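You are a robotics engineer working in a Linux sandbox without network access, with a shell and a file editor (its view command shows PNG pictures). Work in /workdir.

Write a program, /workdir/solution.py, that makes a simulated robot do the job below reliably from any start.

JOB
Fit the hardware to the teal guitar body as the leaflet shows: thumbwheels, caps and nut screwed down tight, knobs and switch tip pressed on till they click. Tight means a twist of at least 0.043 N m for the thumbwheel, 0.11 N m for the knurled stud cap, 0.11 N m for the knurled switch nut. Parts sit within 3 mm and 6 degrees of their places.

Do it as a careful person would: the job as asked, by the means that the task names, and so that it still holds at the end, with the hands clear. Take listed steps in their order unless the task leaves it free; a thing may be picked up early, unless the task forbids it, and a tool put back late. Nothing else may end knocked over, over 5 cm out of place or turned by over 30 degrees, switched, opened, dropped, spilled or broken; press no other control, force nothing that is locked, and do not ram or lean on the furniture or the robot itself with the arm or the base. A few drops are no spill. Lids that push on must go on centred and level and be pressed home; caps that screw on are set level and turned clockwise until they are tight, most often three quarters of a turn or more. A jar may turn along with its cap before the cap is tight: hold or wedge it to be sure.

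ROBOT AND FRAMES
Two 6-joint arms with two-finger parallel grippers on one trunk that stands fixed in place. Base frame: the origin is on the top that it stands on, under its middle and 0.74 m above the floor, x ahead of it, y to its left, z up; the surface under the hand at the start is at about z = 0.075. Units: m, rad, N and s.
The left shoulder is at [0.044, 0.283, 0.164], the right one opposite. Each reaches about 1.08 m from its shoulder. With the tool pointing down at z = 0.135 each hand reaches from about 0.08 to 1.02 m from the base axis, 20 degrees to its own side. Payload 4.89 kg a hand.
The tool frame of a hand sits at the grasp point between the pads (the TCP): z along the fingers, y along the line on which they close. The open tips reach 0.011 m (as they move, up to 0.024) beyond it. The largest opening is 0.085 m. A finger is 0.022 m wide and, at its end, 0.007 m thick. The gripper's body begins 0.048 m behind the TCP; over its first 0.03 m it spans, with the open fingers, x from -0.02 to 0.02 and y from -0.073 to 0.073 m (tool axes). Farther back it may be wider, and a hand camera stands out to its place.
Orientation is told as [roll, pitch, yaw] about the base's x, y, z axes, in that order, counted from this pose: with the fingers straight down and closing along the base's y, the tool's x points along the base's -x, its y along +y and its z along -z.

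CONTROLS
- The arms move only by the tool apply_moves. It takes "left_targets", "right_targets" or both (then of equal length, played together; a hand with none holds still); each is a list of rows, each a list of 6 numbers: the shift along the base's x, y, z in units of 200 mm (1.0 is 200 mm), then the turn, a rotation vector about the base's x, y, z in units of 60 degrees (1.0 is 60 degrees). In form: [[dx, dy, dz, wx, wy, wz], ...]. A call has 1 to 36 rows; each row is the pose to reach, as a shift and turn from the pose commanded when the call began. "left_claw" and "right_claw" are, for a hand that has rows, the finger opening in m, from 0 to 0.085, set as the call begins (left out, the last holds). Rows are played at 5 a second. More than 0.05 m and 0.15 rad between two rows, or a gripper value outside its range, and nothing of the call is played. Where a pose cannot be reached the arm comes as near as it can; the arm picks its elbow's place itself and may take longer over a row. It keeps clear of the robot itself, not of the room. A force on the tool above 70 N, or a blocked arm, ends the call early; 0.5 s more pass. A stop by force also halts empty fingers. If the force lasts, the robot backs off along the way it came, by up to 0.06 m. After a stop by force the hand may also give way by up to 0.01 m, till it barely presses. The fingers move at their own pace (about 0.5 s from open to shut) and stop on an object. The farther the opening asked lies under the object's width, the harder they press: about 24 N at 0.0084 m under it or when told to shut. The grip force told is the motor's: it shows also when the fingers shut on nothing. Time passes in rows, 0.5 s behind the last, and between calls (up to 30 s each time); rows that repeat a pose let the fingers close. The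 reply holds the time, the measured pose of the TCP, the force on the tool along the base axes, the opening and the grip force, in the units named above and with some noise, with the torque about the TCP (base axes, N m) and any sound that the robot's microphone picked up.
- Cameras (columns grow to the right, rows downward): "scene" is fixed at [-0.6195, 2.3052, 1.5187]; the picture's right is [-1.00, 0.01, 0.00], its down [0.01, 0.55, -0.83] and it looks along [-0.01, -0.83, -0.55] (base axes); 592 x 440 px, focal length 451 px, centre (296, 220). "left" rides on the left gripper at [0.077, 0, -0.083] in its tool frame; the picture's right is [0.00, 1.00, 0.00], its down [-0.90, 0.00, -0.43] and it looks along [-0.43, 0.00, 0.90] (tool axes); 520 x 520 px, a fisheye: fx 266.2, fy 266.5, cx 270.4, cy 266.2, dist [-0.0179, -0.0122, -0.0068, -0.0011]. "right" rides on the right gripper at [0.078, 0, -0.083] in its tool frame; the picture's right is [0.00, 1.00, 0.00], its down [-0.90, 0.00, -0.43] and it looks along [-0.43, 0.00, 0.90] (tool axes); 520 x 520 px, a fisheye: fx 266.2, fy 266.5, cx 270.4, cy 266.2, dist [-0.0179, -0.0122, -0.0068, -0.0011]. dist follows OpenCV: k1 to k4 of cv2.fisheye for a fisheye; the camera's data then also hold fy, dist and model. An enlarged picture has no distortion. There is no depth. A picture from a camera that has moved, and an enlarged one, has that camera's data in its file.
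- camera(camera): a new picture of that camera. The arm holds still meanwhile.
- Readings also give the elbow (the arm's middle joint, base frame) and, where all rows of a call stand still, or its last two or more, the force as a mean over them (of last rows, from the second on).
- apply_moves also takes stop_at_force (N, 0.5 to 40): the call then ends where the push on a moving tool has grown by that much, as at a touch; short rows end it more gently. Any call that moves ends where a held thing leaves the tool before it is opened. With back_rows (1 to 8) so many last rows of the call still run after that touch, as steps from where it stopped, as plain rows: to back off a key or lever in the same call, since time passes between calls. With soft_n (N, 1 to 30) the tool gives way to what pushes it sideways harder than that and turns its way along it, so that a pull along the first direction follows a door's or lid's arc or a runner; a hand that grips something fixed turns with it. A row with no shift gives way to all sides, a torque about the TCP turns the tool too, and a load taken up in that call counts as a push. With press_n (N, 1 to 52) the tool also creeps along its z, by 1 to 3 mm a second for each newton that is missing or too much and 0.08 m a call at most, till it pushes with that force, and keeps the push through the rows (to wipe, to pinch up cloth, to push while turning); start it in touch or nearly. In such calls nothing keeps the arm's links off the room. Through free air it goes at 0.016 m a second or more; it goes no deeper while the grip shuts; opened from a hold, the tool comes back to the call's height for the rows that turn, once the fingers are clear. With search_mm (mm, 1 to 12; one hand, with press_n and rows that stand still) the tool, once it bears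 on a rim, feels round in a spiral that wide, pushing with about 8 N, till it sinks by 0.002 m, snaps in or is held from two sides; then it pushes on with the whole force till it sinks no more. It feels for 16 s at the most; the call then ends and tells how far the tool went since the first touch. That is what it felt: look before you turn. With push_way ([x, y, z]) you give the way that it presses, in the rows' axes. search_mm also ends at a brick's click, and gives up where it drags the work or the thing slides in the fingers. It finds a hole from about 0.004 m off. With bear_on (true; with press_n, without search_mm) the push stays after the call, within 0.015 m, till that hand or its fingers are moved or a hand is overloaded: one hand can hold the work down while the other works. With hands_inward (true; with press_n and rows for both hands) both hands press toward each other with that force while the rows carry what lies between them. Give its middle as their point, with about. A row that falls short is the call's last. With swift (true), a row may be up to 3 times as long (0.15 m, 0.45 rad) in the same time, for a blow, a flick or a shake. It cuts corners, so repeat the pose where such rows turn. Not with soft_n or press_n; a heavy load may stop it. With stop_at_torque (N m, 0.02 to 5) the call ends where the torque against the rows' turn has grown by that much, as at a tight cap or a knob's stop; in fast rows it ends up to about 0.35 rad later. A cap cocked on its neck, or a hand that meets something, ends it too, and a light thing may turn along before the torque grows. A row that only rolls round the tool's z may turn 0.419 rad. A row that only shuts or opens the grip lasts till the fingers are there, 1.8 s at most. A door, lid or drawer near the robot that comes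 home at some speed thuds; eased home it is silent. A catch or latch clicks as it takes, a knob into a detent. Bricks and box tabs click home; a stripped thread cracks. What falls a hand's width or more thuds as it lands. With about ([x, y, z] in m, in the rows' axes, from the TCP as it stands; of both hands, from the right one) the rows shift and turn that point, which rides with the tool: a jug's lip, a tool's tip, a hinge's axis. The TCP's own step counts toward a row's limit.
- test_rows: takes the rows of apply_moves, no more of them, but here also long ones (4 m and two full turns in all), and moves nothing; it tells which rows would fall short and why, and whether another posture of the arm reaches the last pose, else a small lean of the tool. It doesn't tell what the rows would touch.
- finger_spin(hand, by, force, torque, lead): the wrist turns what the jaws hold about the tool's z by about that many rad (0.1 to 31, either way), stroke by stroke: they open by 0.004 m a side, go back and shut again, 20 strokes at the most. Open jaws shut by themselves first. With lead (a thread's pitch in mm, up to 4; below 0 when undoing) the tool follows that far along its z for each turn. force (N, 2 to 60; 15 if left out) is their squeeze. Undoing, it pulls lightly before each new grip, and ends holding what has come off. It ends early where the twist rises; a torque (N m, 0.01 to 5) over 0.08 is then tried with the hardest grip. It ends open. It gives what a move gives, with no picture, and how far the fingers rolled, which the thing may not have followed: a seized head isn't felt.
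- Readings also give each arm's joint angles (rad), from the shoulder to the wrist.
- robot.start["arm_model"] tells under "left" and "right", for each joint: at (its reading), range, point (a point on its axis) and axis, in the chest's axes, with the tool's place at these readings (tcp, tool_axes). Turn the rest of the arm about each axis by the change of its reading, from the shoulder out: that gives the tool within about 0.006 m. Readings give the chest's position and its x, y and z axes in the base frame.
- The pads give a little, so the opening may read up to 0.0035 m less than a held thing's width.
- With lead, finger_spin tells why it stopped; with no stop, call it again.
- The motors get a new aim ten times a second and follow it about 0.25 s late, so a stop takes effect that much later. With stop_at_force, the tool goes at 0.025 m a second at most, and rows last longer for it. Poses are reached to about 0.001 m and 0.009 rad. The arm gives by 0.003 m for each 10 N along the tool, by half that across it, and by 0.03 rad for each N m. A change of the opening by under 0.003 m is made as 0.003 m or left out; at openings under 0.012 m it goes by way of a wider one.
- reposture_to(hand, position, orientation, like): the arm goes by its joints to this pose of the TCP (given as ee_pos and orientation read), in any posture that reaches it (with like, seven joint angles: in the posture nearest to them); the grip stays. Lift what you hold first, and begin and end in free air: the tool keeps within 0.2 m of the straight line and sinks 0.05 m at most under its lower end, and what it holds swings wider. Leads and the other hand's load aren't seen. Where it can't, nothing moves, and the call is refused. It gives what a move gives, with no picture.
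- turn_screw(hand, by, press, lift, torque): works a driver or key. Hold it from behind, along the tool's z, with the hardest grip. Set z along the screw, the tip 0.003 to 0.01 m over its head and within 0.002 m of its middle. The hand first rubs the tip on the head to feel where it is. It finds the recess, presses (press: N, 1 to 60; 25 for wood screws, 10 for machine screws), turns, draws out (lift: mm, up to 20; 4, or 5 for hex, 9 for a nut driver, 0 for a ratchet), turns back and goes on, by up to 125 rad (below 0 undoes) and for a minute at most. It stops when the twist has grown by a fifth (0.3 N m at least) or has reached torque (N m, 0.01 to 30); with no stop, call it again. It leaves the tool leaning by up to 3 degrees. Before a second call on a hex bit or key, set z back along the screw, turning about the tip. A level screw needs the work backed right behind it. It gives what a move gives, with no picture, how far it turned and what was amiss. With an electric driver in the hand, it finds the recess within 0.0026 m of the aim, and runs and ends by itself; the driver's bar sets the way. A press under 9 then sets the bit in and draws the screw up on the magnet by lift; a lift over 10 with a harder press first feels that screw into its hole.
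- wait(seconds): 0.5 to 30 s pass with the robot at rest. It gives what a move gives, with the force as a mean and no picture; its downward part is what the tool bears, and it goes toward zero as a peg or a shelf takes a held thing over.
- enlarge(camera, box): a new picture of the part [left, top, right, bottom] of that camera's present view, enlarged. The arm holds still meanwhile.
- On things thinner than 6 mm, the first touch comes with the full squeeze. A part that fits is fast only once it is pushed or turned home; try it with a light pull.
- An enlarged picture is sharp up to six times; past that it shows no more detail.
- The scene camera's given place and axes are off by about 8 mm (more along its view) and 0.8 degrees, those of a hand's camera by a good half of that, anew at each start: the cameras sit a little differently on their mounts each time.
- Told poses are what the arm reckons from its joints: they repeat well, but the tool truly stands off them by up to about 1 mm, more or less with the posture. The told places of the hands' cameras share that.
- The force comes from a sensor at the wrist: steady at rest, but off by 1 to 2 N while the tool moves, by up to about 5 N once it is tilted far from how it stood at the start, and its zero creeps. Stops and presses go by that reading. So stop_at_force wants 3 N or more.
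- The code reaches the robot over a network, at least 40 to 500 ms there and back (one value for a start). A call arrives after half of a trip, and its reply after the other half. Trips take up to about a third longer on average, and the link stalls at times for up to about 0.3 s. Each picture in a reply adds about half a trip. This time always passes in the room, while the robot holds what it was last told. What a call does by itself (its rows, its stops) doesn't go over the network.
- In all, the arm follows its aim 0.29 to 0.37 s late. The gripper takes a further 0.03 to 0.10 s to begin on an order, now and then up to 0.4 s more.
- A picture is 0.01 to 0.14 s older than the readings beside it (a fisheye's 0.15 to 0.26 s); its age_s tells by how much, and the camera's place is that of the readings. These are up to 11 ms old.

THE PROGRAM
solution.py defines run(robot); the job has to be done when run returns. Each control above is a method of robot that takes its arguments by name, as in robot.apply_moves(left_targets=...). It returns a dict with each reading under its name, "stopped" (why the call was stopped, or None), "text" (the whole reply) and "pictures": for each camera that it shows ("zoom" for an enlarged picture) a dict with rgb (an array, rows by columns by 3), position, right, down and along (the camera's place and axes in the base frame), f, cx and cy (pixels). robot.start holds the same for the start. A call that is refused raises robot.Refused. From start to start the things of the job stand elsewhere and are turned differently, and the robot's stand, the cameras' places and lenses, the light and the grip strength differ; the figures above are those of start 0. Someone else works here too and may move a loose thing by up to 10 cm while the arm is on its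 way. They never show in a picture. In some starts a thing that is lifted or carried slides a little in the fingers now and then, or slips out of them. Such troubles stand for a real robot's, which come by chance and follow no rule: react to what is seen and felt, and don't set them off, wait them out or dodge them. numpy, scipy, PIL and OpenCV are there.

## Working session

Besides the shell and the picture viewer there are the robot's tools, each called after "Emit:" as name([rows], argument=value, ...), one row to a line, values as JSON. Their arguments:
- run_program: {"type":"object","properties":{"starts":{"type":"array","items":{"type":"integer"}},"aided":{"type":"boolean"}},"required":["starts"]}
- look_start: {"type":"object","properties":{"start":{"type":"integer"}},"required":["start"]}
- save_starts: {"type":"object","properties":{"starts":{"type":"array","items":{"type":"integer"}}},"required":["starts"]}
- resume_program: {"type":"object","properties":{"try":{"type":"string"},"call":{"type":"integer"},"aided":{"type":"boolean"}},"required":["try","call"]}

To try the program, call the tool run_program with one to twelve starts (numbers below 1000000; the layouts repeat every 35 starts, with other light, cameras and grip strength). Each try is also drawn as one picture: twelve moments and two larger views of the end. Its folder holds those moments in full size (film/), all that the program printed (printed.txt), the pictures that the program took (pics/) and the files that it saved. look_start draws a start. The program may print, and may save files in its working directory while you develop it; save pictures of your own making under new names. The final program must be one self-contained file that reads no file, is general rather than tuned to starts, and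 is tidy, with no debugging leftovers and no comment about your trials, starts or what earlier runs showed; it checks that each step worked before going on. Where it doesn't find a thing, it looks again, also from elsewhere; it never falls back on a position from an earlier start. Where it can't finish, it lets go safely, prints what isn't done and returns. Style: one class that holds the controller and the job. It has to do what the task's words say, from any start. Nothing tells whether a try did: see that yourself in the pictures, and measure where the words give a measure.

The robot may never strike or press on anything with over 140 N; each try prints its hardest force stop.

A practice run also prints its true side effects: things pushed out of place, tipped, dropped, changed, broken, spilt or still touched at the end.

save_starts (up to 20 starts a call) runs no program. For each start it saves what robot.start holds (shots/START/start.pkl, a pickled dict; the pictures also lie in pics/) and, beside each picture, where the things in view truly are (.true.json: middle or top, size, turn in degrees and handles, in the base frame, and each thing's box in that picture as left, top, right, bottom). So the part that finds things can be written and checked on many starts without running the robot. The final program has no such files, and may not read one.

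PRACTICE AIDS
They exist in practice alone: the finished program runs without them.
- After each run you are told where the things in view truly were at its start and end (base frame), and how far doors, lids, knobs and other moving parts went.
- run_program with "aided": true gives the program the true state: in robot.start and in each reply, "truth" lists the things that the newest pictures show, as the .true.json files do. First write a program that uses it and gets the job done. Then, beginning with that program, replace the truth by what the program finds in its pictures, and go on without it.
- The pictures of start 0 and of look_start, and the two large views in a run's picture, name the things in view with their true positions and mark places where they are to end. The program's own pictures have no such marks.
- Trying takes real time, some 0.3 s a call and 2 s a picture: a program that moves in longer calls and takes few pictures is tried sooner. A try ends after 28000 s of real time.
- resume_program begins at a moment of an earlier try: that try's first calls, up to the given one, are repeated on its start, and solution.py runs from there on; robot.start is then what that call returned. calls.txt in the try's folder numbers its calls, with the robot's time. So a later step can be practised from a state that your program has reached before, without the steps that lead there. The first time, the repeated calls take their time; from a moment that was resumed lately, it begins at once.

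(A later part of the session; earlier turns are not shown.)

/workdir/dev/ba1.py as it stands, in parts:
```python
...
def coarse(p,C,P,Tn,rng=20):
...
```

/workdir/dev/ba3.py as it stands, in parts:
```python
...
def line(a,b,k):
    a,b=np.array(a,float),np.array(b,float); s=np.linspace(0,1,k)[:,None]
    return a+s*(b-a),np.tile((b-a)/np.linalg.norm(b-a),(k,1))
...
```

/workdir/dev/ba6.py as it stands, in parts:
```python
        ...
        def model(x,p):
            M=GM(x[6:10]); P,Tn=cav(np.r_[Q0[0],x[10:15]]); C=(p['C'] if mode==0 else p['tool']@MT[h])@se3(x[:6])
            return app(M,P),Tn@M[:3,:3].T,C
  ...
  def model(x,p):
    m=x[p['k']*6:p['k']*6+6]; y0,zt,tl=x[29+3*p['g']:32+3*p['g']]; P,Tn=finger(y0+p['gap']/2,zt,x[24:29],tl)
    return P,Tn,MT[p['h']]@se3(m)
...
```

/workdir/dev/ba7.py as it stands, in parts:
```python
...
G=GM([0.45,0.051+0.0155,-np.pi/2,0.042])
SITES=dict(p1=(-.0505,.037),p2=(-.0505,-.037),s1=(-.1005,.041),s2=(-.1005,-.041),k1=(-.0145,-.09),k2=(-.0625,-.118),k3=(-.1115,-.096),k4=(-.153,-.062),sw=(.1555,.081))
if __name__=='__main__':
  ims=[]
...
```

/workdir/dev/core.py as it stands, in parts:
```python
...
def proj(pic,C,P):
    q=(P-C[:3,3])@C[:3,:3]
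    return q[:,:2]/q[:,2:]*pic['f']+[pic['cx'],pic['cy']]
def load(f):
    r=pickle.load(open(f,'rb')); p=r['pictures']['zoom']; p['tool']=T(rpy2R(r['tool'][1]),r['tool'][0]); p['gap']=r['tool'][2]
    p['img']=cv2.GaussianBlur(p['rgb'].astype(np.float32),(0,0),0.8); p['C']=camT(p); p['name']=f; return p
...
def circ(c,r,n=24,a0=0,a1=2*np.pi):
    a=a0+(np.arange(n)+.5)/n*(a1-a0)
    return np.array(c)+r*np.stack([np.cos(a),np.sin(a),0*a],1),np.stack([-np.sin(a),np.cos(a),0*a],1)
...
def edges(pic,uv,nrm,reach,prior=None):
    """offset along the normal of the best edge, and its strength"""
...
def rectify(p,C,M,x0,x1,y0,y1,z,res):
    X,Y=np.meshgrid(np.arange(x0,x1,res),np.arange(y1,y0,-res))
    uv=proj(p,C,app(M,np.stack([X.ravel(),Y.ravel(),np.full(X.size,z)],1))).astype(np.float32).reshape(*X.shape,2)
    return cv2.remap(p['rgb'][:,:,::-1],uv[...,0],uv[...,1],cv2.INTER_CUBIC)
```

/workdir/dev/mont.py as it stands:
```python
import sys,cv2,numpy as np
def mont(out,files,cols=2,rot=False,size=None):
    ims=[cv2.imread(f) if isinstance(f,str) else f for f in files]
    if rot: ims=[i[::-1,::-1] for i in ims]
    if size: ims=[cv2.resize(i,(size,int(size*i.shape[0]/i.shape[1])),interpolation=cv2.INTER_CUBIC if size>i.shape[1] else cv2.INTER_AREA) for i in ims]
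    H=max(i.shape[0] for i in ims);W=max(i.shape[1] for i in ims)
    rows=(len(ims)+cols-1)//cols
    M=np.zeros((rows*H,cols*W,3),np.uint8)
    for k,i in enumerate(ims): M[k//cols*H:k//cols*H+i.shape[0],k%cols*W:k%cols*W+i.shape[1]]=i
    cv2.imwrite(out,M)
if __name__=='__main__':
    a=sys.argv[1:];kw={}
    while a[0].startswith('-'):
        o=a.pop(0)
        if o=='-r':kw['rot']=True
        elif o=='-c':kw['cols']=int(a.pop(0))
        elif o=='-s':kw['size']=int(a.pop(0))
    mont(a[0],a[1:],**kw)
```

View /workdir/pics/m.png

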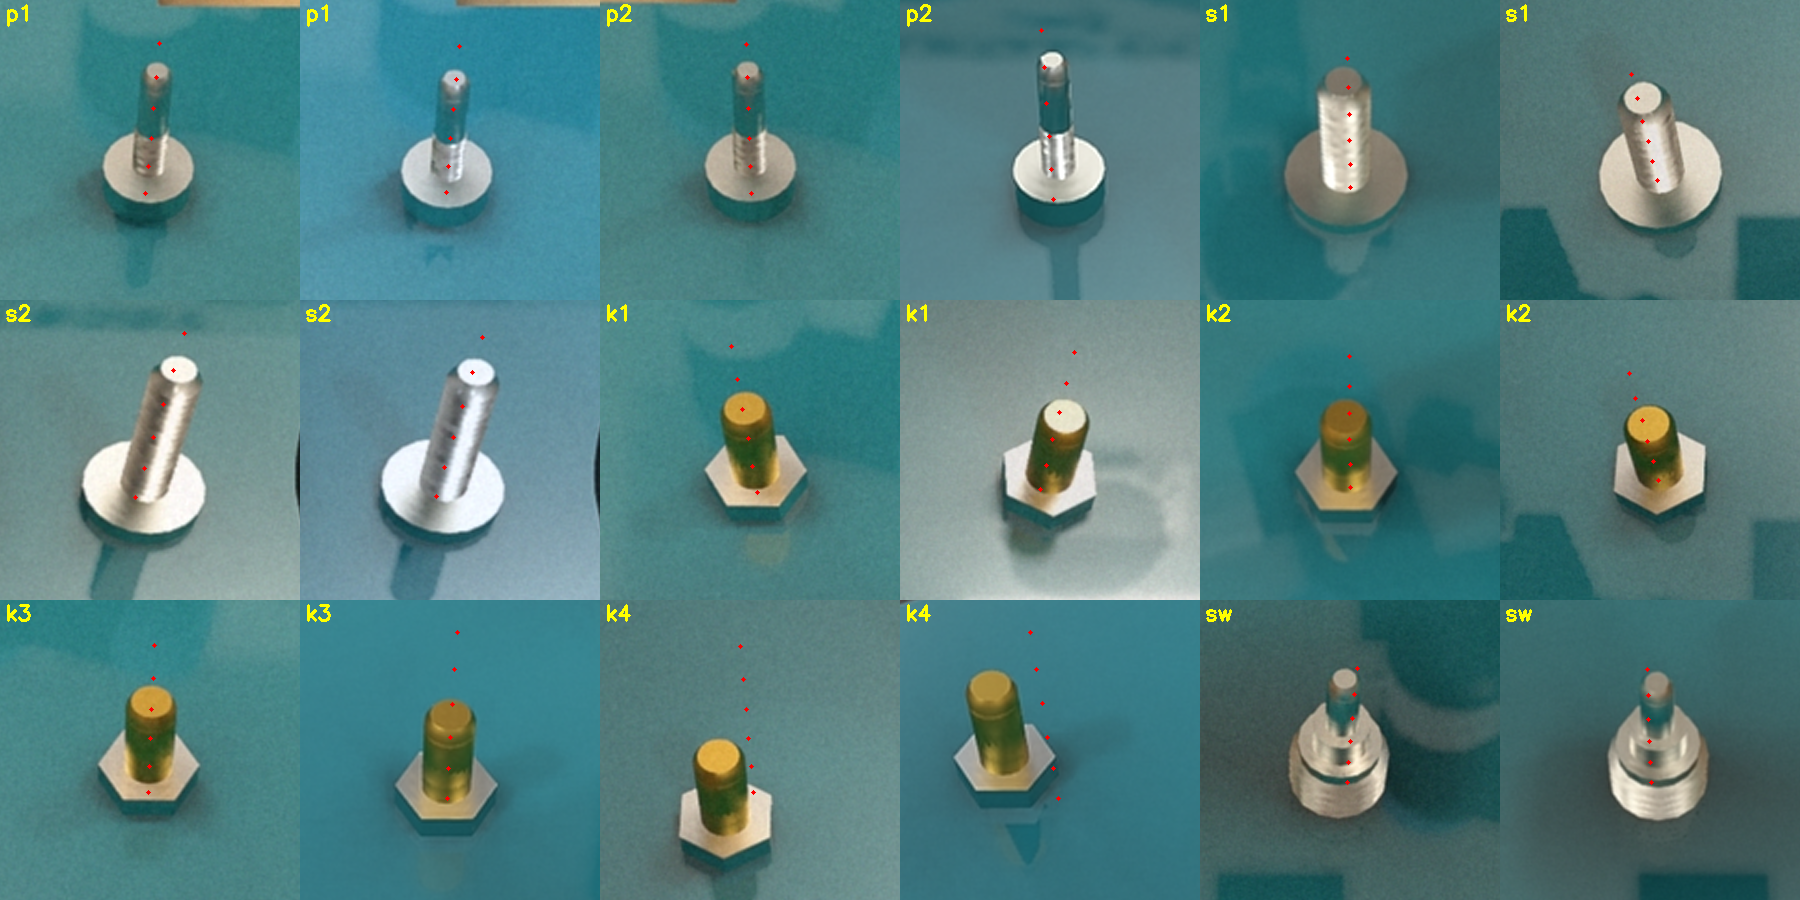

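```bash
cd /workdir; cat > dev/ba8.py <<'EOF'
from ba7 import *
def hexa(c,r,z):
    a=np.arange(7)*np.pi/3; V=np.c_[c[0]+r*np.cos(a),c[1]+r*np.sin(a),np.full(7,z)]
    return cat([line(V[i]*.8+V[i+1]*.2,V[i]*.2+V[i+1]*.8,3) for i in range(6)])
def sides(c,r,z0,z1,eye,k=6):
    d=eye[:2]-c; d/=np.linalg.norm(d); n=np.array([-d[1],d[0]])
    return cat([line((*(c+s*r*n),z0),(*(c+s*r*n),z1),k) for s in(1,-1)])
names='c2 cw cl p0 pw pu pv su sv k1u k1v k2u k2v k3u k3v k4u k4v wu wv pfr pfz pr ptr ptz sfr sfz sr str stz kfr kfz kr ktr ktz wbr wbz wr wtr wtz'.split()
q0=np.array([94,37.2,69.2,127.7,27.5,-50.5,37,-100.5,41,-14.5,-90,-62.5,-118,-111.5,-96,-157,-67,155.5,81, 5.5,4,2,1.4,21, 7.5,2,3,2.1,21, 6.3,2.5,3,2.2,15, 6,9,2,1.4,22])/1000
def gmodel(q,eye):
    d=dict(zip(names,q)); L=[cav([0,d['c2'],d['cw'],d['cl'],d['p0'],d['pw']])]
    for s in(1,-1):
        for t in'ps':
            c=np.array([d[t+'u'],s*d[t+'v']]); L+=[circ([*c,d[t+'fz']],d[t+'fr'],20),circ([*c,d[t+'tz']],d[t+'tr'],10),sides(c,d[t+'r'],.008,.018,eye)]
    for k in'1234':
        c=np.array([d['k'+k+'u'],d['k'+k+'v']]); L+=[hexa(c,d['kfr'],d['kfz']),circ([*c,d['ktz']],d['ktr'],12),sides(c,d['kr'],.005,.012,eye)]
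    c=np.array([d['wu'],d['wv']]); a=np.arctan2(*(eye[:2]-c)[::-1])
    L+=[circ([*c,0],d['wbr'],12,a-1.5,a+1.5),sides(c,d['wbr'],.001,.007,eye),circ([*c,d['wtz']],d['wtr'],10),sides(c,d['wr'],.016,.02,eye)]
    return cat(L)
def mod(q,y,p):
    M=G@se3(np.r_[y[0],y[1],y[3],0,0,y[2]]); C=np.linalg.inv(M)@p['C']; return *gmodel(q,C[:3,3]),C
if __name__=='__main__':
  # k4 coarse
  best=[]
  for p in pics:
    if '_c2_' in p['name']:
        P,Tn=cat([hexa([-.153,-.062],.0063,.0025),circ([-.153,-.062,.015],.0022,12)]); C=np.linalg.inv(G)@p['C']
        t,b=coarse(p,C,P,Tn,40); r=least_squares(lambda d:(proj(p,C,P+[*d,0])-t).ravel(),[0,0],x_scale=.001).x; best.append(r)
  print(np.array(best)*1000); q0[15:17]=np.array([-.153,-.062])+np.median(best,0)
  Y=np.zeros((len(pics),4)); q=q0.copy(); sy=np.array([.001,.001,.003,.0007])
  for reach in(6,5,4,3,3,2,2,2):
    n=len(q); H=np.zeros((n+Y.size,)*2); b=np.zeros(len(H)); RR=[]
    for i,p in enumerate(pics):
        P,Tn,C=mod(q,Y[i],p); uv=proj(p,C,P); t=proj(p,C,P+1e-4*Tn)-uv; t/=np.linalg.norm(t,axis=1,keepdims=True)
        nr=np.stack([-t[:,1],t[:,0]],1); uv=np.clip(uv,-100,700); d,g=edges(p,uv,nr,reach); w=np.where(g>4,g/(g+8),0)/(1+(d/max(.6,reach/3))**2)**2
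        u0=proj(p,C,P)
        def dr(q,y): P,_,C=mod(q,y,p); return ((proj(p,C,P)-u0)*nr).sum(1)/1e-6
        J=np.stack([dr(q+1e-6*e,Y[i]) for e in np.eye(n)]+[dr(q,Y[i]+1e-6*e) for e in np.eye(4)],1)
        ix=np.r_[np.arange(n),n+4*i+np.arange(4)]; H[np.ix_(ix,ix)]+=J.T@(J*w[:,None]); b[ix]+=J.T@(w*d); RR+=list(d[g>4])
    pr=0.25/np.r_[np.full(n,.002),np.tile(sy,len(pics))]**2
    dx=np.linalg.solve(H+np.diag(pr),b-pr*np.r_[q-q0,Y.ravel()]); q+=dx[:n]; Y+=dx[n:].reshape(-1,4)
    print(reach,np.median(np.abs(RR)))
  print({k:round(float(v*1000),2) for k,v in zip(names,q)})
  for k in range(4): s=[p['k']==k for p in pics]; print(Y[s].mean(0)*1000,Y[s].std(0)*1000)
  pickle.dump((q,Y),open('dev/ba8.pkl','wb'))
  # outline
  acc=np.zeros((360,480,3)); stack=[]
  for i,p in enumerate(pics):
    if '_v' in p['name']:
        C=mod(q,Y[i],p)[2]; im=rectify(p,C,np.eye(4),-.22,.26,-.18,.18,0,.0005).astype(float)
        im[im.sum(2)==0]=np.nan; stack.append(im)
  cv2.imwrite('pics/m.png',np.nan_to_num(np.nanmedian(stack,0)).astype(np.uint8))
EOF
time python3 dev/ba8.py 2>&1 | tail -25
```

```text
/workdir/dev/ba8.py:52: RuntimeWarning: All-NaN slice encountered
  cv2.imwrite('pics/m.png',np.nan_to_num(np.nanmedian(stack,0)).astype(np.uint8))
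[[-3.09 -7.13]
 [-3.82 -6.34]
 [-2.54 -6.13]
 [-2.87 -6.23]
 [-3.   -7.09]
 [-3.28 -6.19]
 [-2.95 -6.91]
 [-3.02 -6.4 ]]
6 0.7095610648393631
5 0.3279940187931061
4 0.2313828319311142
3 0.19809427112340927
3 0.18489813059568405
2 0.17299893498420715
2 0.16504107415676117
2 0.16125360876321793
{'c2': 94.23, 'cw': 37.44, 'cl': 69.46, 'p0': 128.2, 'pw': 27.54, 'pu': -50.06, 'pv': 37.07, 'su': -100.16, 'sv': 41.08, 'k1u': -13.99, 'k1v': -90.15, 'k2u': -62.06, 'k2v': -118.18, 'k3u': -110.22, 'k3v': -96.2, 'k4u': -156.07, 'k4v': -68.14, 'wu': 156.52, 'wv': 82.26, 'pfr': 5.52, 'pfz': 4.31, 'pr': 1.83, 'ptr': 1.13, 'ptz': 20.28, 'sfr': 7.49, 'sfz': 2.42, 'sr': 2.96, 'str': 1.97, 'stz': 20.47, 'kfr': 6.08, 'kfz': 3.23, 'kr': 2.97, 'ktr': 2.34, 'ktz': 14.3, 'wbr': 5.58, 'wbz': 9.0, 'wr': 1.79, 'wtr': 1.25, 'wtz': 21.73}
[-0.2  -0.02  0.31 -0.54] [0.22 0.38 1.47 0.18]
[ 0.14 -0.09 -0.38  0.45] [0.49 0.4  0.88 0.46]
[ 0.09 -0.18 -0.31 -0.18] [0.39 0.36 1.48 0.2 ]
[-0.26 -0.39  1.46  0.61] [0.46 0.35 1.48 0.39]
real	0m48.710s
user	1m28.029s
sys	0m2.618s
```

View /workdir/pics/m.png

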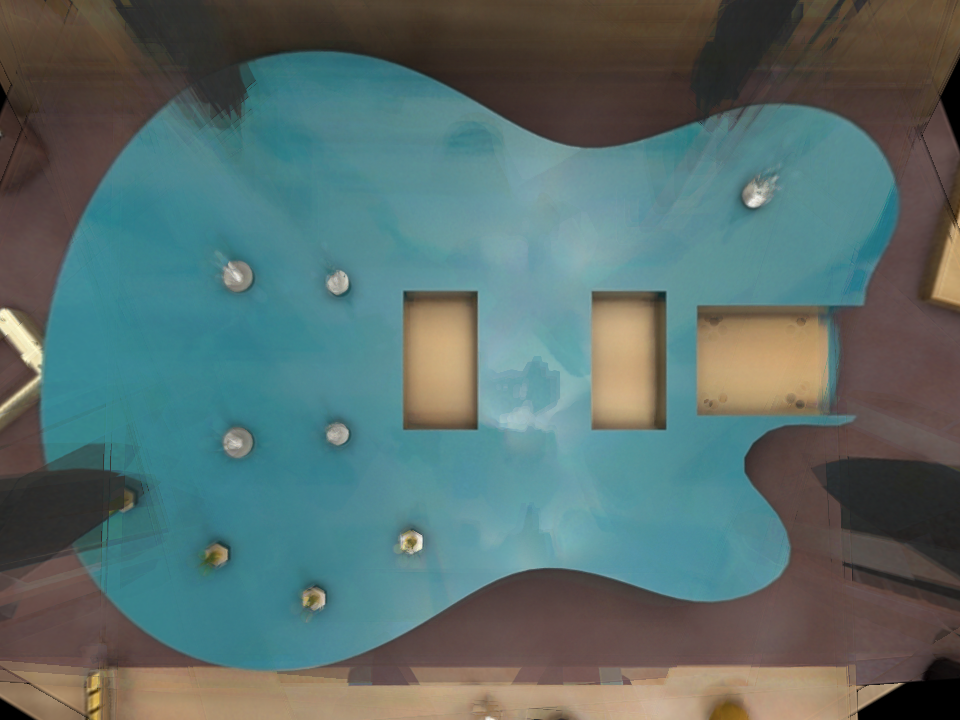

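```bash
cd /workdir
mkdir -p src; cat > src/10_geometry.py <<'EOF'
"""Fits the hardware to the teal guitar body, in the order of the leaflet.

Everything is located by matching edge models to enlarged pictures of the hand cameras, whose
mounts are first calibrated on the finger pads. Each part is fetched, measured in the hand, set on
its place, made fast and checked before the next one is begun.
"""
from types import SimpleNamespace as Record

import cv2
import numpy as np
from scipy import fft
from scipy.spatial.transform import Rotation

MM = 0.001
HANDS = ("left", "right")
OTHER = {"left": "right", "right": "left"}
SIDE = {"left": 1.0, "right": -1.0}
DOWN = np.diag([-1.0, 1.0, -1.0])
UP = np.array([0.0, 0.0, 1.0])
FULL_OPEN = 0.085


# ---------------------------------------------------------------------------------- geometry

def frame(position=(0, 0, 0), axes=np.eye(3)):
    pose = np.eye(4)
    pose[:3, :3], pose[:3, 3] = axes, position
    return pose


def turn(x=0.0, y=0.0, z=0.0):
    return Rotation.from_rotvec([x, y, z]).as_matrix()


def flat(x, y, z, yaw=0.0):
    return frame((x, y, z), turn(z=yaw))


def tool_axes(yaw, tilt=0.0):
    """The tool pointing down, leant about its closing line by tilt, then turned by yaw."""
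    return turn(z=yaw) @ turn(y=tilt) @ DOWN


def inverse(pose):
    return frame(-pose[:3, :3].T @ pose[:3, 3], pose[:3, :3].T)


def carry(pose, points):
    return np.asarray(points, float) @ pose[:3, :3].T + pose[:3, 3]


def heading(pose):
    return np.arctan2(pose[1, 0], pose[0, 0])


def wrap(angle, period=2 * np.pi):
    return (angle + period / 2) % period - period / 2


def apart(a, b):
    return float(np.hypot(a[0] - b[0], a[1] - b[1]))


def tip_reach(gap):
    """How far the finger tips stand beyond the TCP at this opening."""
    return float(np.interp(gap, [0, 0.018, 0.03, 0.04, 0.05, 0.06, 0.072, 0.0852],
                           [0.0243, 0.0242, 0.0234, 0.0224, 0.0209, 0.0188, 0.0155, 0.0108]))


# ------------------------------------------------------------------------------- edge models
# An edge model is an array with one row for each sample: its place (given in mm) and direction.

def line(start, end, count):
    start, end = np.array(start, float) * MM, np.array(end, float) * MM
    share = (np.arange(count)[:, None] + 0.5) / count
    along = (end - start) / np.linalg.norm(end - start)
    return np.hstack([start + share * (end - start), np.tile(along, (count, 1))])


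def arc(x, y, z, radius, count, first=0.0, last=2 * np.pi):
    angle = first + (np.arange(count) + 0.5) / count * (last - first)
    c, s, zero = np.cos(angle), np.sin(angle), np.zeros(count)
    places = np.column_stack([x + radius * c, y + radius * s, z + zero]) * MM
    return np.column_stack([places, -s, c, zero])


def polygon(corners, z, spacing, trim=0.0):
    edges = []
    for a, b in zip(np.array(corners, float), np.roll(corners, -1, axis=0)):
        length = np.linalg.norm(b - a)
        cut = (b - a) * trim / length
        edges.append(line((*(a + cut), z), (*(b - cut), z), max(2, round(length / spacing))))
    return np.vstack(edges)


def rectangle(x, y, z, width, length, spacing, trim=1.5):
    corners = [(x + a * width / 2, y + b * length / 2) for a, b in ((-1, -1), (1, -1), (1, 1), (-1, 1))]
    return polygon(corners, z, spacing, trim)


def bearing(x, y, eye):
    return np.arctan2(eye[1] - y * MM, eye[0] - x * MM)


def flanks(x, y, radius, low, high, eye, count):
    """The two outlines of an upright cylinder as seen from eye."""
    sides = bearing(x, y, eye) + np.array([-0.5, 0.5]) * np.pi
    feet = [(x + radius * np.cos(a), y + radius * np.sin(a)) for a in sides]
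    return np.vstack([line((*foot, low), (*foot, high), count) for foot in feet])


def near_rim(x, y, z, radius, eye, count):
    middle = bearing(x, y, eye)
    return arc(x, y, z, radius, count, middle - 1.4, middle + 1.4)


def finger_edges(side):
    """Edges of one fully opened finger's pad, in the tool frame."""
    face, rubber, back = (side * (42.7 + depth) for depth in (0.0, 1.59, 6.63))
    root, tip = -26.8, 10.76
    return np.vstack([
        line((11, rubber, root + 2), (11, rubber, tip - 8), 16),
        line((11, back, root + 2), (11, back, tip - 8), 16),
        line((-11, face, root + 2), (-11, face, tip - 8), 16),
        line((-9, face, root), (9, face, root), 10),
        line((-4, face, tip), (4, face, tip), 8),
        line((11, rubber + side / 2, root), (11, back - side / 2, root), 6),
        line((10.09, face + side / 2, 8.71), (10.09, back - side / 2, 8.71), 8)])
EOF
cat > src/30_vision.py <<'EOF'


# ------------------------------------------------------------------------------------ vision
# A view is an enlarged picture with its pinhole data and its camera's pose in the base frame.

def project(view, points):
    local = carry(inverse(view.pose), points)
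    return local[..., :2] / np.maximum(local[..., 2:], 1e-4) * view.f + view.centre


def sample(image, pixels):
    pixels = pixels.astype(np.float32)
    return cv2.remap(image, pixels[..., 0], pixels[..., 1], cv2.INTER_LINEAR, borderMode=cv2.BORDER_REPLICATE)


def in_picture(view, pixels):
    """Which pixels lie in the picture and are not covered by the gripper."""
    inside = ((pixels > 3) & (pixels < np.array(view.clear.shape[::-1]) - 4)).all(axis=-1)
    spots = np.where(inside[..., None], pixels, 0).astype(int)
    return inside & view.clear[spots[..., 1], spots[..., 0]]


def trace(view, pose, edges):
    """Pixels and picture normals of a model's samples."""
    pixels = project(view, carry(pose, edges[:, :3]))
    along = project(view, carry(pose, edges[:, :3] + 1e-4 * edges[:, 3:])) - pixels
    along /= np.linalg.norm(along, axis=1, keepdims=True) + 1e-12
    return pixels, along[:, ::-1] * [-1, 1]


def nearest_edges(view, pixels, normals, reach):
    """For each sample, the offset along its normal of the likeliest edge, and its contrast."""
    steps = np.arange(-reach - 1.5, reach + 1.6, 0.5)
    probes = pixels[:, None] + steps[:, None] * normals[:, None]
    along = (normals[:, ::-1] * [-1, 1])[:, None]
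    profile = sum(sample(view.image, probes + k * along) for k in (-1.5, 0, 1.5)) / 3
    slope = np.linalg.norm(profile[:, 2:] - profile[:, :-2], axis=2)
    before, here, after = slope[:, :-2], slope[:, 1:-1], slope[:, 2:]
    peaks = np.where((here >= before) & (here >= after), here, 0)
    steps = steps[2:-2]
    best = (peaks / (peaks + 8) * np.exp(-(steps / reach) ** 2)).argmax(axis=1)
    at = np.arange(len(best)), best
    bend = np.minimum(before[at] - 2 * here[at] + after[at], -1e-6)
    return steps[best] + 0.25 * np.clip((before[at] - after[at]) / bend, -2, 2), peaks[at]


def refine(views, model, pose, slack, reaches):
    """Moves a model onto the pictures' edges.

    slack: how far the pose may be off along and about its own axes (m, rad); reaches: the search
    width of each round, in pixels. Returns the pose and the share of samples that lie on an edge.
    """
    slack, change = np.array(slack, float), np.zeros(6)

    def moved(amount):
        return pose @ frame(amount[:3] * slack[:3], turn(*amount[3:] * slack[3:]))

    for reach in reaches:
        now, rows, offsets, contrast, hits = moved(change), [], [], [], []
        for view in views:
            edges = model(carry(inverse(now), view.pose[:3, 3]))
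            pixels, normals = trace(view, now, edges)
            seen = in_picture(view, pixels)
            if seen.sum() < 4:
                continue
            edges, pixels, normals = edges[seen], pixels[seen], normals[seen]
            offset, strength = nearest_edges(view, pixels, normals, reach)
            shifts = [project(view, carry(moved(change + 1e-3 * axis), edges[:, :3])) - pixels
                      for axis in np.eye(6)]
            rows.append(np.einsum("kni,ni->nk", shifts, normals) * 1e3)
            offsets.append(offset)
            contrast.append(strength)
        if not rows:
            return pose, 0.0
        rows, offsets, contrast = np.vstack(rows), np.concatenate(offsets), np.concatenate(contrast)
        trust = np.where(contrast > 3, contrast / (contrast + 8), 0)
        step, scale = np.zeros(6), max(0.8, reach / 3)
        for power in (1, 1, 1, 2, 2, 2):
            weight = trust / (1 + ((offsets - rows @ step) / scale) ** 2) ** power / scale ** 2
            step = np.linalg.solve(rows.T @ (rows * weight[:, None]) + np.eye(6),
                                   rows.T @ (weight * offsets) - change)
        change += step
        hits = (np.abs(offsets - rows @ step) < max(1.0, reach / 2.5)) & (contrast > 3)
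    return moved(change), float(hits.mean())


def edge_field(image, softness):
    """Edge directions as complex numbers of doubled angle, of length near 1 on clear edges."""
    gx, gy = (cv2.Sobel(image, cv2.CV_32F, dx, 1 - dx) / 8 for dx in (1, 0))
    xx, yy, xy = (gx * gx).sum(axis=2), (gy * gy).sum(axis=2), (gx * gy).sum(axis=2)
    return ((xx - yy + 2j * xy) / (xx + yy + softness ** 2)).astype(np.complex64)


def best_shift(view, pose, edges, reach):
    """The shift in the picture, of reach pixels at most, that lays a model best on its edges."""
    pixels, normals = trace(view, pose, edges)
    field = np.pad(edge_field(view.image, 6), 2 * reach + 1)
    height, width = view.clear.shape
    score = np.zeros((2 * reach + 1, 2 * reach + 1))
    for (u, v), (nx, ny) in zip(np.round(pixels).astype(int), normals):
        if -reach <= u < width + reach and -reach <= v < height + reach:
            patch = field[v + reach + 1:v + 3 * reach + 2, u + reach + 1:u + 3 * reach + 2]
            score += (patch * (nx - 1j * ny) ** 2).real
    row, column = np.unravel_index(cv2.GaussianBlur(score, (0, 0), 1.0).argmax(), score.shape)
    return np.array([column, row]) - reach


def follow_shifts(view, pose, groups, reach, slack):
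    """The pose that best explains how far each group of edges lies shifted in the picture."""
    slack, rows, shifts = np.array(slack, float), [], []
    for edges in groups:
        middle = edges[:, :3].mean(axis=0)
        here = project(view, carry(pose, middle))
        rows.append(np.column_stack([
            project(view, carry(pose @ frame(axis[:3], turn(*axis[3:])), middle)) - here
            for axis in np.diag(slack * 0.01)]) * 100)
        shifts.append(best_shift(view, pose, edges, reach))
    rows = np.vstack(rows)
    change = slack * np.linalg.solve(rows.T @ rows + np.eye(6), rows.T @ np.concatenate(shifts))
    return pose @ frame(change[:3], turn(*change[3:]))
EOF
cat > src/50_control.py <<'EOF'


class Trouble(Exception):
    """A step did not go as it should."""


class GuitarFitter:
    """The robot's controller and the job."""

    def __init__(self, robot):
        self.robot = robot
        self.state = robot.start
        self.lens = {hand: robot.start["pictures"][hand] for hand in HANDS}
        self.mount, self.aim = {}, {}
        for hand, lens in self.lens.items():
            axes = Rotation.from_matrix(np.column_stack([lens["right"], lens["down"], lens["along"]]))
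            self.mount[hand] = inverse(self.tool(hand)) @ frame(lens["position"], axes.as_matrix())
            self.aim[hand] = self.tool(hand)
        self.told_mount = dict(self.mount)

    # ------------------------------------------------------------------------------ readings

    def tool(self, hand):
        axes = Rotation.from_euler("xyz", self.state[hand + "_orientation"]).as_matrix() @ DOWN
        return frame(self.state[hand + "_ee_pos"], axes)

    def place(self, hand):
        return np.array(self.state[hand + "_ee_pos"])

    def angles(self, hand):
        """The tool's yaw, counted on through half turns as the wrist does, and its tilt."""
        joints = self.state[hand + "_joint angles"]
        _, tilt, yaw = self.state[hand + "_orientation"]
        rough = SIDE[hand] * (joints[6] - joints[0])
        return rough + wrap(yaw - rough), tilt

    def gap(self, hand):
        return self.state[hand + "_finger_gap"]

    # -------------------------------------------------------------------------------- motion

    def rows(self, hand, waypoints, step=0.04):
        """Rows that lead through waypoints (position, yaw, tilt), and the pose of each."""
        origin, poses = self.aim[hand], []
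        last = np.r_[origin[:3, 3], self.angles(hand)]
        for position, yaw, tilt in waypoints:
            goal = np.r_[position, yaw, tilt]
            way = goal - last
            count = max(1, int(np.ceil(max(np.linalg.norm(way[:3]) / step, np.hypot(*way[3:]) / 0.13))))
            for at in last + way * np.arange(1, count + 1)[:, None] / count:
                poses.append(frame(at[:3], tool_axes(*at[3:])))
            last = goal
        return poses

    def as_rows(self, hand, poses):
        origin = self.aim[hand]
        return [[*((pose[:3, 3] - origin[:3, 3]) / 0.2).tolist(),
                 *(Rotation.from_matrix(pose[:3, :3] @ origin[:3, :3].T).as_rotvec() / (np.pi / 3)).tolist()]
                for pose in poses]

    def play(self, hand, poses, claw=None, **options):
        if claw is not None:
            options[hand + "_claw"] = float(np.clip(claw, 0, FULL_OPEN))
        self.state = self.robot.apply_moves(**{hand + "_targets": self.as_rows(hand, poses)}, **options)
        exact = not self.state["stopped"] and "press_n" not in options and "soft_n" not in options
        arrived = np.linalg.norm(self.place(hand) - poses[-1][:3, 3]) < 3 * MM
        self.aim[hand] = poses[-1] if exact and arrived else self.tool(hand)

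    def move(self, hand, position=None, yaw=None, tilt=0.0, claw=None, step=0.04, **options):
        position = self.aim[hand][:3, 3] if position is None else position
        yaw = self.angles(hand)[0] if yaw is None else yaw
        poses = self.rows(hand, [(position, yaw, tilt)], step)
        poses += poses[-1:] * 2
        for first in range(0, len(poses), 22):
            self.play(hand, poses[first:first + 22], claw if first == 0 else None, **options)

    # ------------------------------------------------------------------------------ pictures

    def enlarge(self, hand, box):
        picture = self.robot.enlarge(camera=hand, box=[int(round(edge)) for edge in box])["pictures"]["zoom"]
        image = cv2.GaussianBlur(picture["rgb"].astype(np.float32), (0, 0), 0.8)
        tool = self.tool(hand)
        return Record(image=image, f=picture["f"], centre=np.array([picture["cx"], picture["cy"]]),
                      pose=tool @ self.mount[hand], tool=tool, clear=np.ones(image.shape[:2], bool))

    def look(self, hand, points, margin):
        """An enlarged picture that shows these points and margin metres around them."""
        lens = self.lens[hand]
        local = carry(inverse(self.tool(hand) @ self.mount[hand]), np.atleast_2d(points))
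        off_axis = np.linalg.norm(local[:, :2], axis=1, keepdims=True) + 1e-9
        angle = np.arctan2(off_axis, local[:, 2:])
        angle = angle * np.polyval([*lens["dist"][::-1], 1], angle ** 2)
        pixels = local[:, :2] / off_axis * angle * lens["f"] + [lens["cx"], lens["cy"]]
        border = margin * lens["f"] / np.linalg.norm(local, axis=1, keepdims=True)
        low, high = (pixels - border).min(axis=0), (pixels + border).max(axis=0)
        half = np.clip((high - low).max() / 2, 42, 170)
        middle = np.clip((low + high) / 2, half + 30, 490 - half)
        return self.enlarge(hand, [*(middle - half), *(middle + half)])

    def calibrate(self, hand):
        """Finds the camera's true mount from the edges of the open fingers."""
        fingers = [finger_edges(side) for side in (-1, 1)]
        both = np.vstack(fingers)
        wide = self.enlarge(hand, (130, 270, 410, 430))
        pose = follow_shifts(wide, wide.tool, fingers, 45, [5 * MM] * 3 + [0.01] * 3)
        pose, _ = refine([wide], lambda eye: both, pose, [3 * MM] * 3 + [0.015] * 3, (6, 4, 3, 2))
        self.mount[hand] = inverse(pose) @ wide.pose
        close = [self.look(hand, carry(wide.tool, edges[:, :3]), 4 * MM) for edges in fingers]
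        pose, quality = refine(close, lambda eye: both, wide.tool, [2 * MM] * 3 + [0.015] * 3, (6, 4, 3, 2.5, 2.5))
        self.mount[hand] = inverse(pose) @ close[0].pose
        return quality
EOF
cat > dev/devbase.py <<'EOF'


import pickle, time
np.set_printoptions(precision=2,suppress=True,linewidth=200)
_log=open('log.txt','w')
def log(*a): print(*a,file=_log,flush=True)
class Dev(GuitarFitter):
    tag=''; count=0
    def enlarge(self,hand,box):
        v=super().enlarge(hand,box); Dev.count+=1; v.n=Dev.count
        d=dict(v.__dict__); d['image']=np.round(v.image).astype(np.uint8); d['hand']=hand; d['gap']=self.gap(hand); d['tag']=self.tag; d['clear']=np.packbits(v.clear)
        pickle.dump(d,open('v%03d.pkl'%Dev.count,'wb')); return v
    def truth(self,rep=None):
        return (rep or self.state).get('truth',[])
EOF
cat > dev/build.sh <<'EOF'
#!/bin/bash
# build.sh [experiment] : joins src/*.py (and the dev wrapper + experiment) into solution.py
cd /workdir
cat src/*.py > dev/sol.py
if [ -n "$1" ]; then cat dev/sol.py dev/devbase.py "$1" > solution.py; else cp dev/sol.py solution.py; fi
python3 -m py_compile solution.py
EOF
chmod +x dev/build.sh
cat > dev/e1.py <<'EOF'
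def run(robot):
    g=Dev(robot)
    for h in HANDS:
        q=g.calibrate(h); d=inverse(g.told_mount[h])@g.mount[h]; log(h,q,d[:3,3]*1000,Rotation.from_matrix(d[:3,:3]).as_rotvec()*1000)
    g.move('right',[0.45,-0.3,0.3],0); g.move('left',[0.45,0.2,0.2],0)
    p0=g.place('left')
    for k in range(8):
        g.move('left',[0.45+0.0002*k,0.2-0.0003*k,0.2],0.002*k); log(k,(g.place('left')-[0.45,0.2,0.2])*1000,g.state['left_orientation'])
    T=g.truth(robot.start)
    done=set()
    for t in T:
        c=np.array(t['centre']); n=t['name']
        if n in done or n=='pickup ring' and c[1]>0.4: continue
        done.add(n); h='left' if c[1]>0.05 else 'right'
        g.move(OTHER[h],[0.45,0.33*SIDE[OTHER[h]],0.3],0)
        g.tag=n
        for yaw in ((0,-1.3*SIDE[h],0.8*SIDE[h]) if c[0]>0.3 else (0,-0.6*SIDE[h])):
            p=[c[0],c[1],0.075] if n!='black pickup' else [0.33,0.38,0.075]
            g.move(h,[p[0],p[1],0.14] if yaw==0 else p,yaw); g.move(h,p,yaw)
            g.look(h,c,max(t['size'])*0.62)
        g.move(h,[p[0],p[1],0.14],0)
    # reach map
    for park in ([0.45,0.33,0.3],[0.55,0.35,0.5],[0.40,0.55,0.45]):
        g.move('right',[0.4,-0.15,0.2],0); g.move('left',[0.45,0.33,0.3],0); g.move('left',park,0); log('park',park,g.place('left'),g.state['left_joint angles'])
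        for x,y in((0.215,0.44),(0.18,0.49),(0.16,0.39),(0.19,0.33),(0.2,0.58),(0.28,0.45),(0.13,0.2)):
            out=''
            for yaw in(-1,0,1,2,3):
                d=np.array([x,y,0.14])-g.place('right')
                r=robot.test_rows(right_targets=[list(d/0.2)+[0,0,yaw/(np.pi/3)],[d[0]/0.2,d[1]/0.2,-0.175/0.2,0,0,yaw/(np.pi/3)]])
                out+=' ok ' if 'every row' in r['text'] else ' ['+r['text'].split('short: ')[1][:60].replace("the arm would meet",'meet')+']'
            log(x,y,out)
EOF
dev/build.sh dev/e1.py
```

```text
(no output)
```

Emit:
run_program(starts=[0], aided=true)

```text
start 0: the program ran to its end; ended at 269 s after 247 calls; force stops 0; side effects: none; picture: runs/009_start0/film.png
truly, at the start (base frame, m): black pickup middle [0.215, 0.44, 0.013], turned 68.0 degrees; pickup ring middle [0.477, 0.458, 0.004], turned 74.0 degrees; silver pickup middle [0.589, 0.342, 0.013], turned 129.0 degrees; pickup ring middle [0.438, 0.347, 0.004], turned -140.0 degrees; saddle bridge middle [0.235, 0.267, 0.007], turned -88.0 degrees; tailpiece middle [0.151, 0.082, 0.008], turned 93.0 degrees; round switch plate middle [0.511, -0.26, 0.018], turned -105.0 degrees; thumbwheel middle [0.569, -0.276, 0.02], turned -105.0 degrees; knurled stud cap middle [0.4, -0.269, 0.006], turned 9.0 degrees; thumbwheel middle [0.553, -0.334, 0.02], turned -105.0 degrees; knurled stud cap middle [0.237, 0.041, 0.006], turned -17.0 degrees; knurled switch nut middle [0.495, -0.318, 0.02], turned -105.0 degrees; switch tip middle [0.158, -0.152, 0.005], turned 130.0 degrees; gold control knob middle [0.38, -0.222, 0.008], turned -37.0 degrees; gold control knob middle [0.231, -0.099, 0.008], turned -31.0 degrees; black control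 knob middle [0.269, -0.239, 0.008], turned 102.0 degrees
truly, at the end (base frame, m): black pickup middle [0.215, 0.44, 0.013], turned 68.0 degrees; pickup ring middle [0.477, 0.458, 0.004], turned 74.0 degrees; silver pickup middle [0.589, 0.342, 0.013], turned 129.0 degrees; pickup ring middle [0.438, 0.347, 0.004], turned -140.0 degrees; saddle bridge middle [0.235, 0.267, 0.007], turned -88.0 degrees; tailpiece middle [0.151, 0.082, 0.008], turned 93.0 degrees; round switch plate middle [0.511, -0.26, 0.018], turned -105.0 degrees; thumbwheel middle [0.569, -0.276, 0.02], turned -105.0 degrees; knurled stud cap middle [0.4, -0.269, 0.006], turned 9.0 degrees; thumbwheel middle [0.553, -0.334, 0.02], turned -105.0 degrees; knurled stud cap middle [0.237, 0.041, 0.006], turned -17.0 degrees; knurled switch nut middle [0.495, -0.318, 0.02], turned -105.0 degrees; switch tip middle [0.158, -0.152, 0.005], turned 130.0 degrees; gold control knob middle [0.38, -0.222, 0.008], turned -37.0 degrees; gold control knob middle [0.231, -0.099, 0.008], turned -31.0 degrees; black control knob middle [0.269, -0.239, 0.008], turned 102.0 degrees
```

```bash
cd /workdir; cut -c1-250 $(ls -d runs/* | tail -1)/log.txt
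```

```text
left 0.98125 [-2.52 -0.52  1.36] [-0.17  2.01  0.13]
right 0.73125 [-2.77  5.46 -2.52] [-3.47  3.8   6.15]
0 [-0.3  0.  -0.4] [0.0, 0.0, 0.002]
1 [ 0.8  0.1 -0.2] [0.0, 0.0, 0.002]
2 [ 0.5 -1.  -0.5] [0.0, 0.0, 0.002]
3 [ 0.5 -1.  -0.5] [0.0, 0.0, 0.002]
4 [ 0.5 -1.  -0.4] [0.0, 0.0, 0.002]
5 [ 0.5 -1.  -0.5] [0.0, 0.0, 0.011]
6 [ 1.5 -2.2 -0.5] [0.0, 0.002, 0.011]
7 [ 1.5 -2.2 -0.4] [0.0, 0.0, 0.011]
park [0.45, 0.33, 0.3] [0.45 0.33 0.3 ] [-0.115, -0.267, 0.0, 1.916, 1.642, 1.571, -0.113]
0.215 0.44  [row 1, 2 (row 1: meet the other arm; short by ] [row 1, 2 (row 1: meet the other arm; short by ] [row 1, 2 (row 1: meet the other arm; short by ] [row 1, 2 (row 1: meet the other arm; short by ] [row 1, 2 (row 1: meet the other arm; shor
0.18 0.49  [row 1, 2 (row 1: meet the other arm; short by ] [row 1, 2 (row 1: meet the other arm; short by ] [row 1, 2 (row 1: meet the other arm; short by ] [row 1, 2 (row 1: meet the other arm; short by ] [row 1, 2 (row 1: joint 3 at its end (1 is 
0.16 0.39  [row 1, 2 (row 1: meet the other arm; short by ] [row 1, 2 (row 1: meet the other arm; short by ] [row 1, 2 (row 1: meet the other arm; short by ] [row 1, 2 (row 1: meet the other arm; short by ] [row 1, 2 (row 1: meet the other arm; short
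0.19 0.33  [row 1, 2 (row 1: meet the other arm; short by ] [row 1, 2 (row 1: meet the other arm; short by ] [row 1, 2 (row 1: meet the other arm; short by ] [row 1, 2 (row 1: meet the other arm; short by ] [row 2 (row 2: meet the other arm; short by
0.2 0.58  [row 1, 2 (row 1: meet the other arm; short by ] [row 1, 2 (row 1: meet the other arm; short by ] [row 1, 2 (row 1: meet the other arm; short by ] [row 1, 2 (row 1: meet the other arm; short by ] [row 1, 2 (row 1: meet the other arm; short 
0.28 0.45  [row 1, 2 (row 1: meet the other arm; short by ] [row 1, 2 (row 1: meet the other arm; short by ] [row 1, 2 (row 1: meet the other arm; short by ] [row 1, 2 (row 1: meet the other arm; short by ] [row 1, 2 (row 1: meet the other arm; short
0.13 0.2  [row 1, 2 (row 1: meet the other arm; short by ] [row 1, 2 (row 1: meet the other arm; short by ] [row 1, 2 (row 1: meet the other arm; short by ] [row 1, 2 (row 1: meet the other arm; short by ] [row 1, 2 (row 1: meet the other arm; short 
park [0.55, 0.35, 0.5] [0.55 0.35 0.5 ] [-0.133, 0.042, 0.0, 1.126, 1.161, 1.571, -0.131]
0.215 0.44  [row 2 (row 2: meet the robot's body; short by ] [row 2 (row 2: meet the other arm; short by 0.1] [row 2 (row 2: meet the other arm; short by 0.0] [row 1, 2 (row 1: meet the other arm; short by ] [row 2 (row 2: meet the other arm; short b
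0.18 0.49  [row 1, 2 (row 1: meet the other arm; short by ] [row 1, 2 (row 1: meet the other arm; short by ] [row 1, 2 (row 1: meet the other arm; short by ] [row 1, 2 (row 1: meet the other arm; short by ] [row 1, 2 (row 1: meet the other arm; short
0.16 0.39  [row 1, 2 (row 1: meet the other arm; short by ] [row 1, 2 (row 1: meet the other arm; short by ] [row 1, 2 (row 1: meet the other arm; short by ] [row 1, 2 (row 1: meet the other arm; short by ] [row 1, 2 (row 1: meet the other arm; short
0.19 0.33  [row 1, 2 (row 1: meet the other arm; short by ] [row 1, 2 (row 1: meet the other arm; short by ] [row 1, 2 (row 1: meet the other arm; short by ] [row 1, 2 (row 1: meet the other arm; short by ] [row 1, 2 (row 1: meet the other arm; short
0.2 0.58  [row 1, 2 (row 1: joint 3 at its end (1 is at the shoulder); ] [row 1, 2 (row 1: joint 3 at its end (1 is at the shoulder); ] [row 1, 2 (row 1: joint 3 at its end (1 is at the shoulder); ] [row 1, 2 (row 1: joint 3 at its end (1 is at the s
0.28 0.45  ok  ok  ok  ok  ok 
0.13 0.2  [row 1, 2 (row 1: meet the other arm; short by ] [row 1, 2 (row 1: meet the other arm; short by ] [row 1, 2 (row 1: meet the other arm; short by ] [row 1, 2 (row 1: meet the other arm; short by ] [row 1, 2 (row 1: meet the other arm; short 
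park [0.4, 0.55, 0.45] [0.4  0.55 0.45] [-0.738, -0.314, 0.0, 1.562, 1.243, 1.574, -0.737]
0.215 0.44  [row 1, 2 (row 1: meet the other arm; short by ] [row 1, 2 (row 1: meet the other arm; short by ] [row 1, 2 (row 1: meet the other arm; short by ] [row 1, 2 (row 1: meet the other arm; short by ] [row 1, 2 (row 1: meet the other arm; shor
0.18 0.49  [row 1, 2 (row 1: meet the other arm; short by ] [row 1, 2 (row 1: meet the other arm; short by ] [row 1, 2 (row 1: meet the other arm; short by ] [row 1, 2 (row 1: meet the other arm; short by ] [row 1, 2 (row 1: meet the other arm; short
0.16 0.39  [row 1, 2 (row 1: meet the other arm; short by ] [row 1, 2 (row 1: meet the other arm; short by ] [row 1, 2 (row 1: meet the other arm; short by ] [row 1, 2 (row 1: meet the other arm; short by ] [row 1, 2 (row 1: meet the other arm; short
0.19 0.33  [row 1, 2 (row 1: meet the other arm; short by ] [row 1, 2 (row 1: meet the other arm; short by ] [row 1, 2 (row 1: meet the other arm; short by ] [row 1, 2 (row 1: meet the other arm; short by ] [row 1, 2 (row 1: meet the other arm; short
0.2 0.58  [row 1, 2 (row 1: meet the other arm; short by ] [row 1, 2 (row 1: meet the other arm; short by ] [row 1, 2 (row 1: meet the other arm; short by ] [row 1, 2 (row 1: meet the other arm; short by ] [row 1, 2 (row 1: meet the other arm; short 
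0.28 0.45  [row 1, 2 (row 1: meet the other arm; short by ] [row 1, 2 (row 1: meet the other arm; short by ] [row 2 (row 2: meet the other arm; short by 0.0] [row 1, 2 (row 1: meet the other arm; short by ] [row 2 (row 2: meet the other arm; short by
0.13 0.2  [row 1, 2 (row 1: meet the other arm; short by ] [row 1, 2 (row 1: meet the other arm; short by ] [row 1, 2 (row 1: meet the other arm; short by ] [row 1, 2 (row 1: meet the other arm; short by ] [row 1, 2 (row 1: meet the other arm; short 
```

```bash
cd /workdir
cat > dev/vw.py <<'EOF'
import sys,glob,pickle,os; sys.path.insert(0,'/workdir/dev')
from sol import *
from mont import mont
np.set_printoptions(precision=2,suppress=True,linewidth=200)
def last(k=1): return sorted(glob.glob('/workdir/runs/*'))[-k]
def lv(run,n):
    if not os.path.isdir(run): run=glob.glob('/workdir/runs/'+run+'*')[0]
    d=pickle.load(open(f'{run}/v{n:03d}.pkl','rb')); d['image']=d['image'].astype(np.float32)
    d['clear']=np.unpackbits(d['clear'])[:520*520].reshape(520,520).astype(bool); return Record(**d)
def views(run):
    if not os.path.isdir(run): run=glob.glob('/workdir/runs/'+run+'*')[0]
    return [lv(run,int(f[-7:-4])) for f in sorted(glob.glob(run+'/v[0-9][0-9][0-9].pkl'))]
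def show(v,items=(),size=520,text=None,flip=True):
    k=size/520; im=cv2.resize(v.image[:,:,::-1].astype(np.uint8),(size,size),interpolation=cv2.INTER_CUBIC if k>1 else cv2.INTER_AREA)
    for it in items:
        pose,model=it[:2]; col=it[2] if len(it)>2 else (0,0,255)
        e=model(carry(inverse(pose),v.pose[:3,3])) if callable(model) else model
        for u in project(v,carry(pose,e[:,:3])):
            if np.abs(u).max()<2000: cv2.circle(im,tuple(int(round(((a+.5)*k-.5)*16)) for a in u),18,col,-1,cv2.LINE_AA,4)
    im=(im[::-1,::-1] if flip else im).copy()
    cv2.putText(im,text if text is not None else f'{getattr(v,"n","")} {getattr(v,"tag","")}',(4,16),0,0.5,(0,255,255),1,cv2.LINE_AA)
    return im
def out(ims,cols=4,name='m'): mont(f'/workdir/pics/{name}.png',ims,cols=cols)
EOF
python3 - <<'EOF'
import sys; sys.path.insert(0,'dev')
from vw import *
V=views('009'); both=np.vstack([finger_edges(s) for s in(-1,1)])
pose,q=refine(V[4:6],lambda e:both,V[4].tool,[2*MM]*3+[.015]*3,(6,4,3,2.5,2.5)); print(q)
out([show(V[3],[(V[3].tool,both)],600)]+[show(v,[(v.tool,both,(0,255,0)),(pose,both)],600) for v in V[4:6]],3)
out([show(v,size=300) for v in V[6:]],7,'m2')
EOF
```

```text
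0.73125
```

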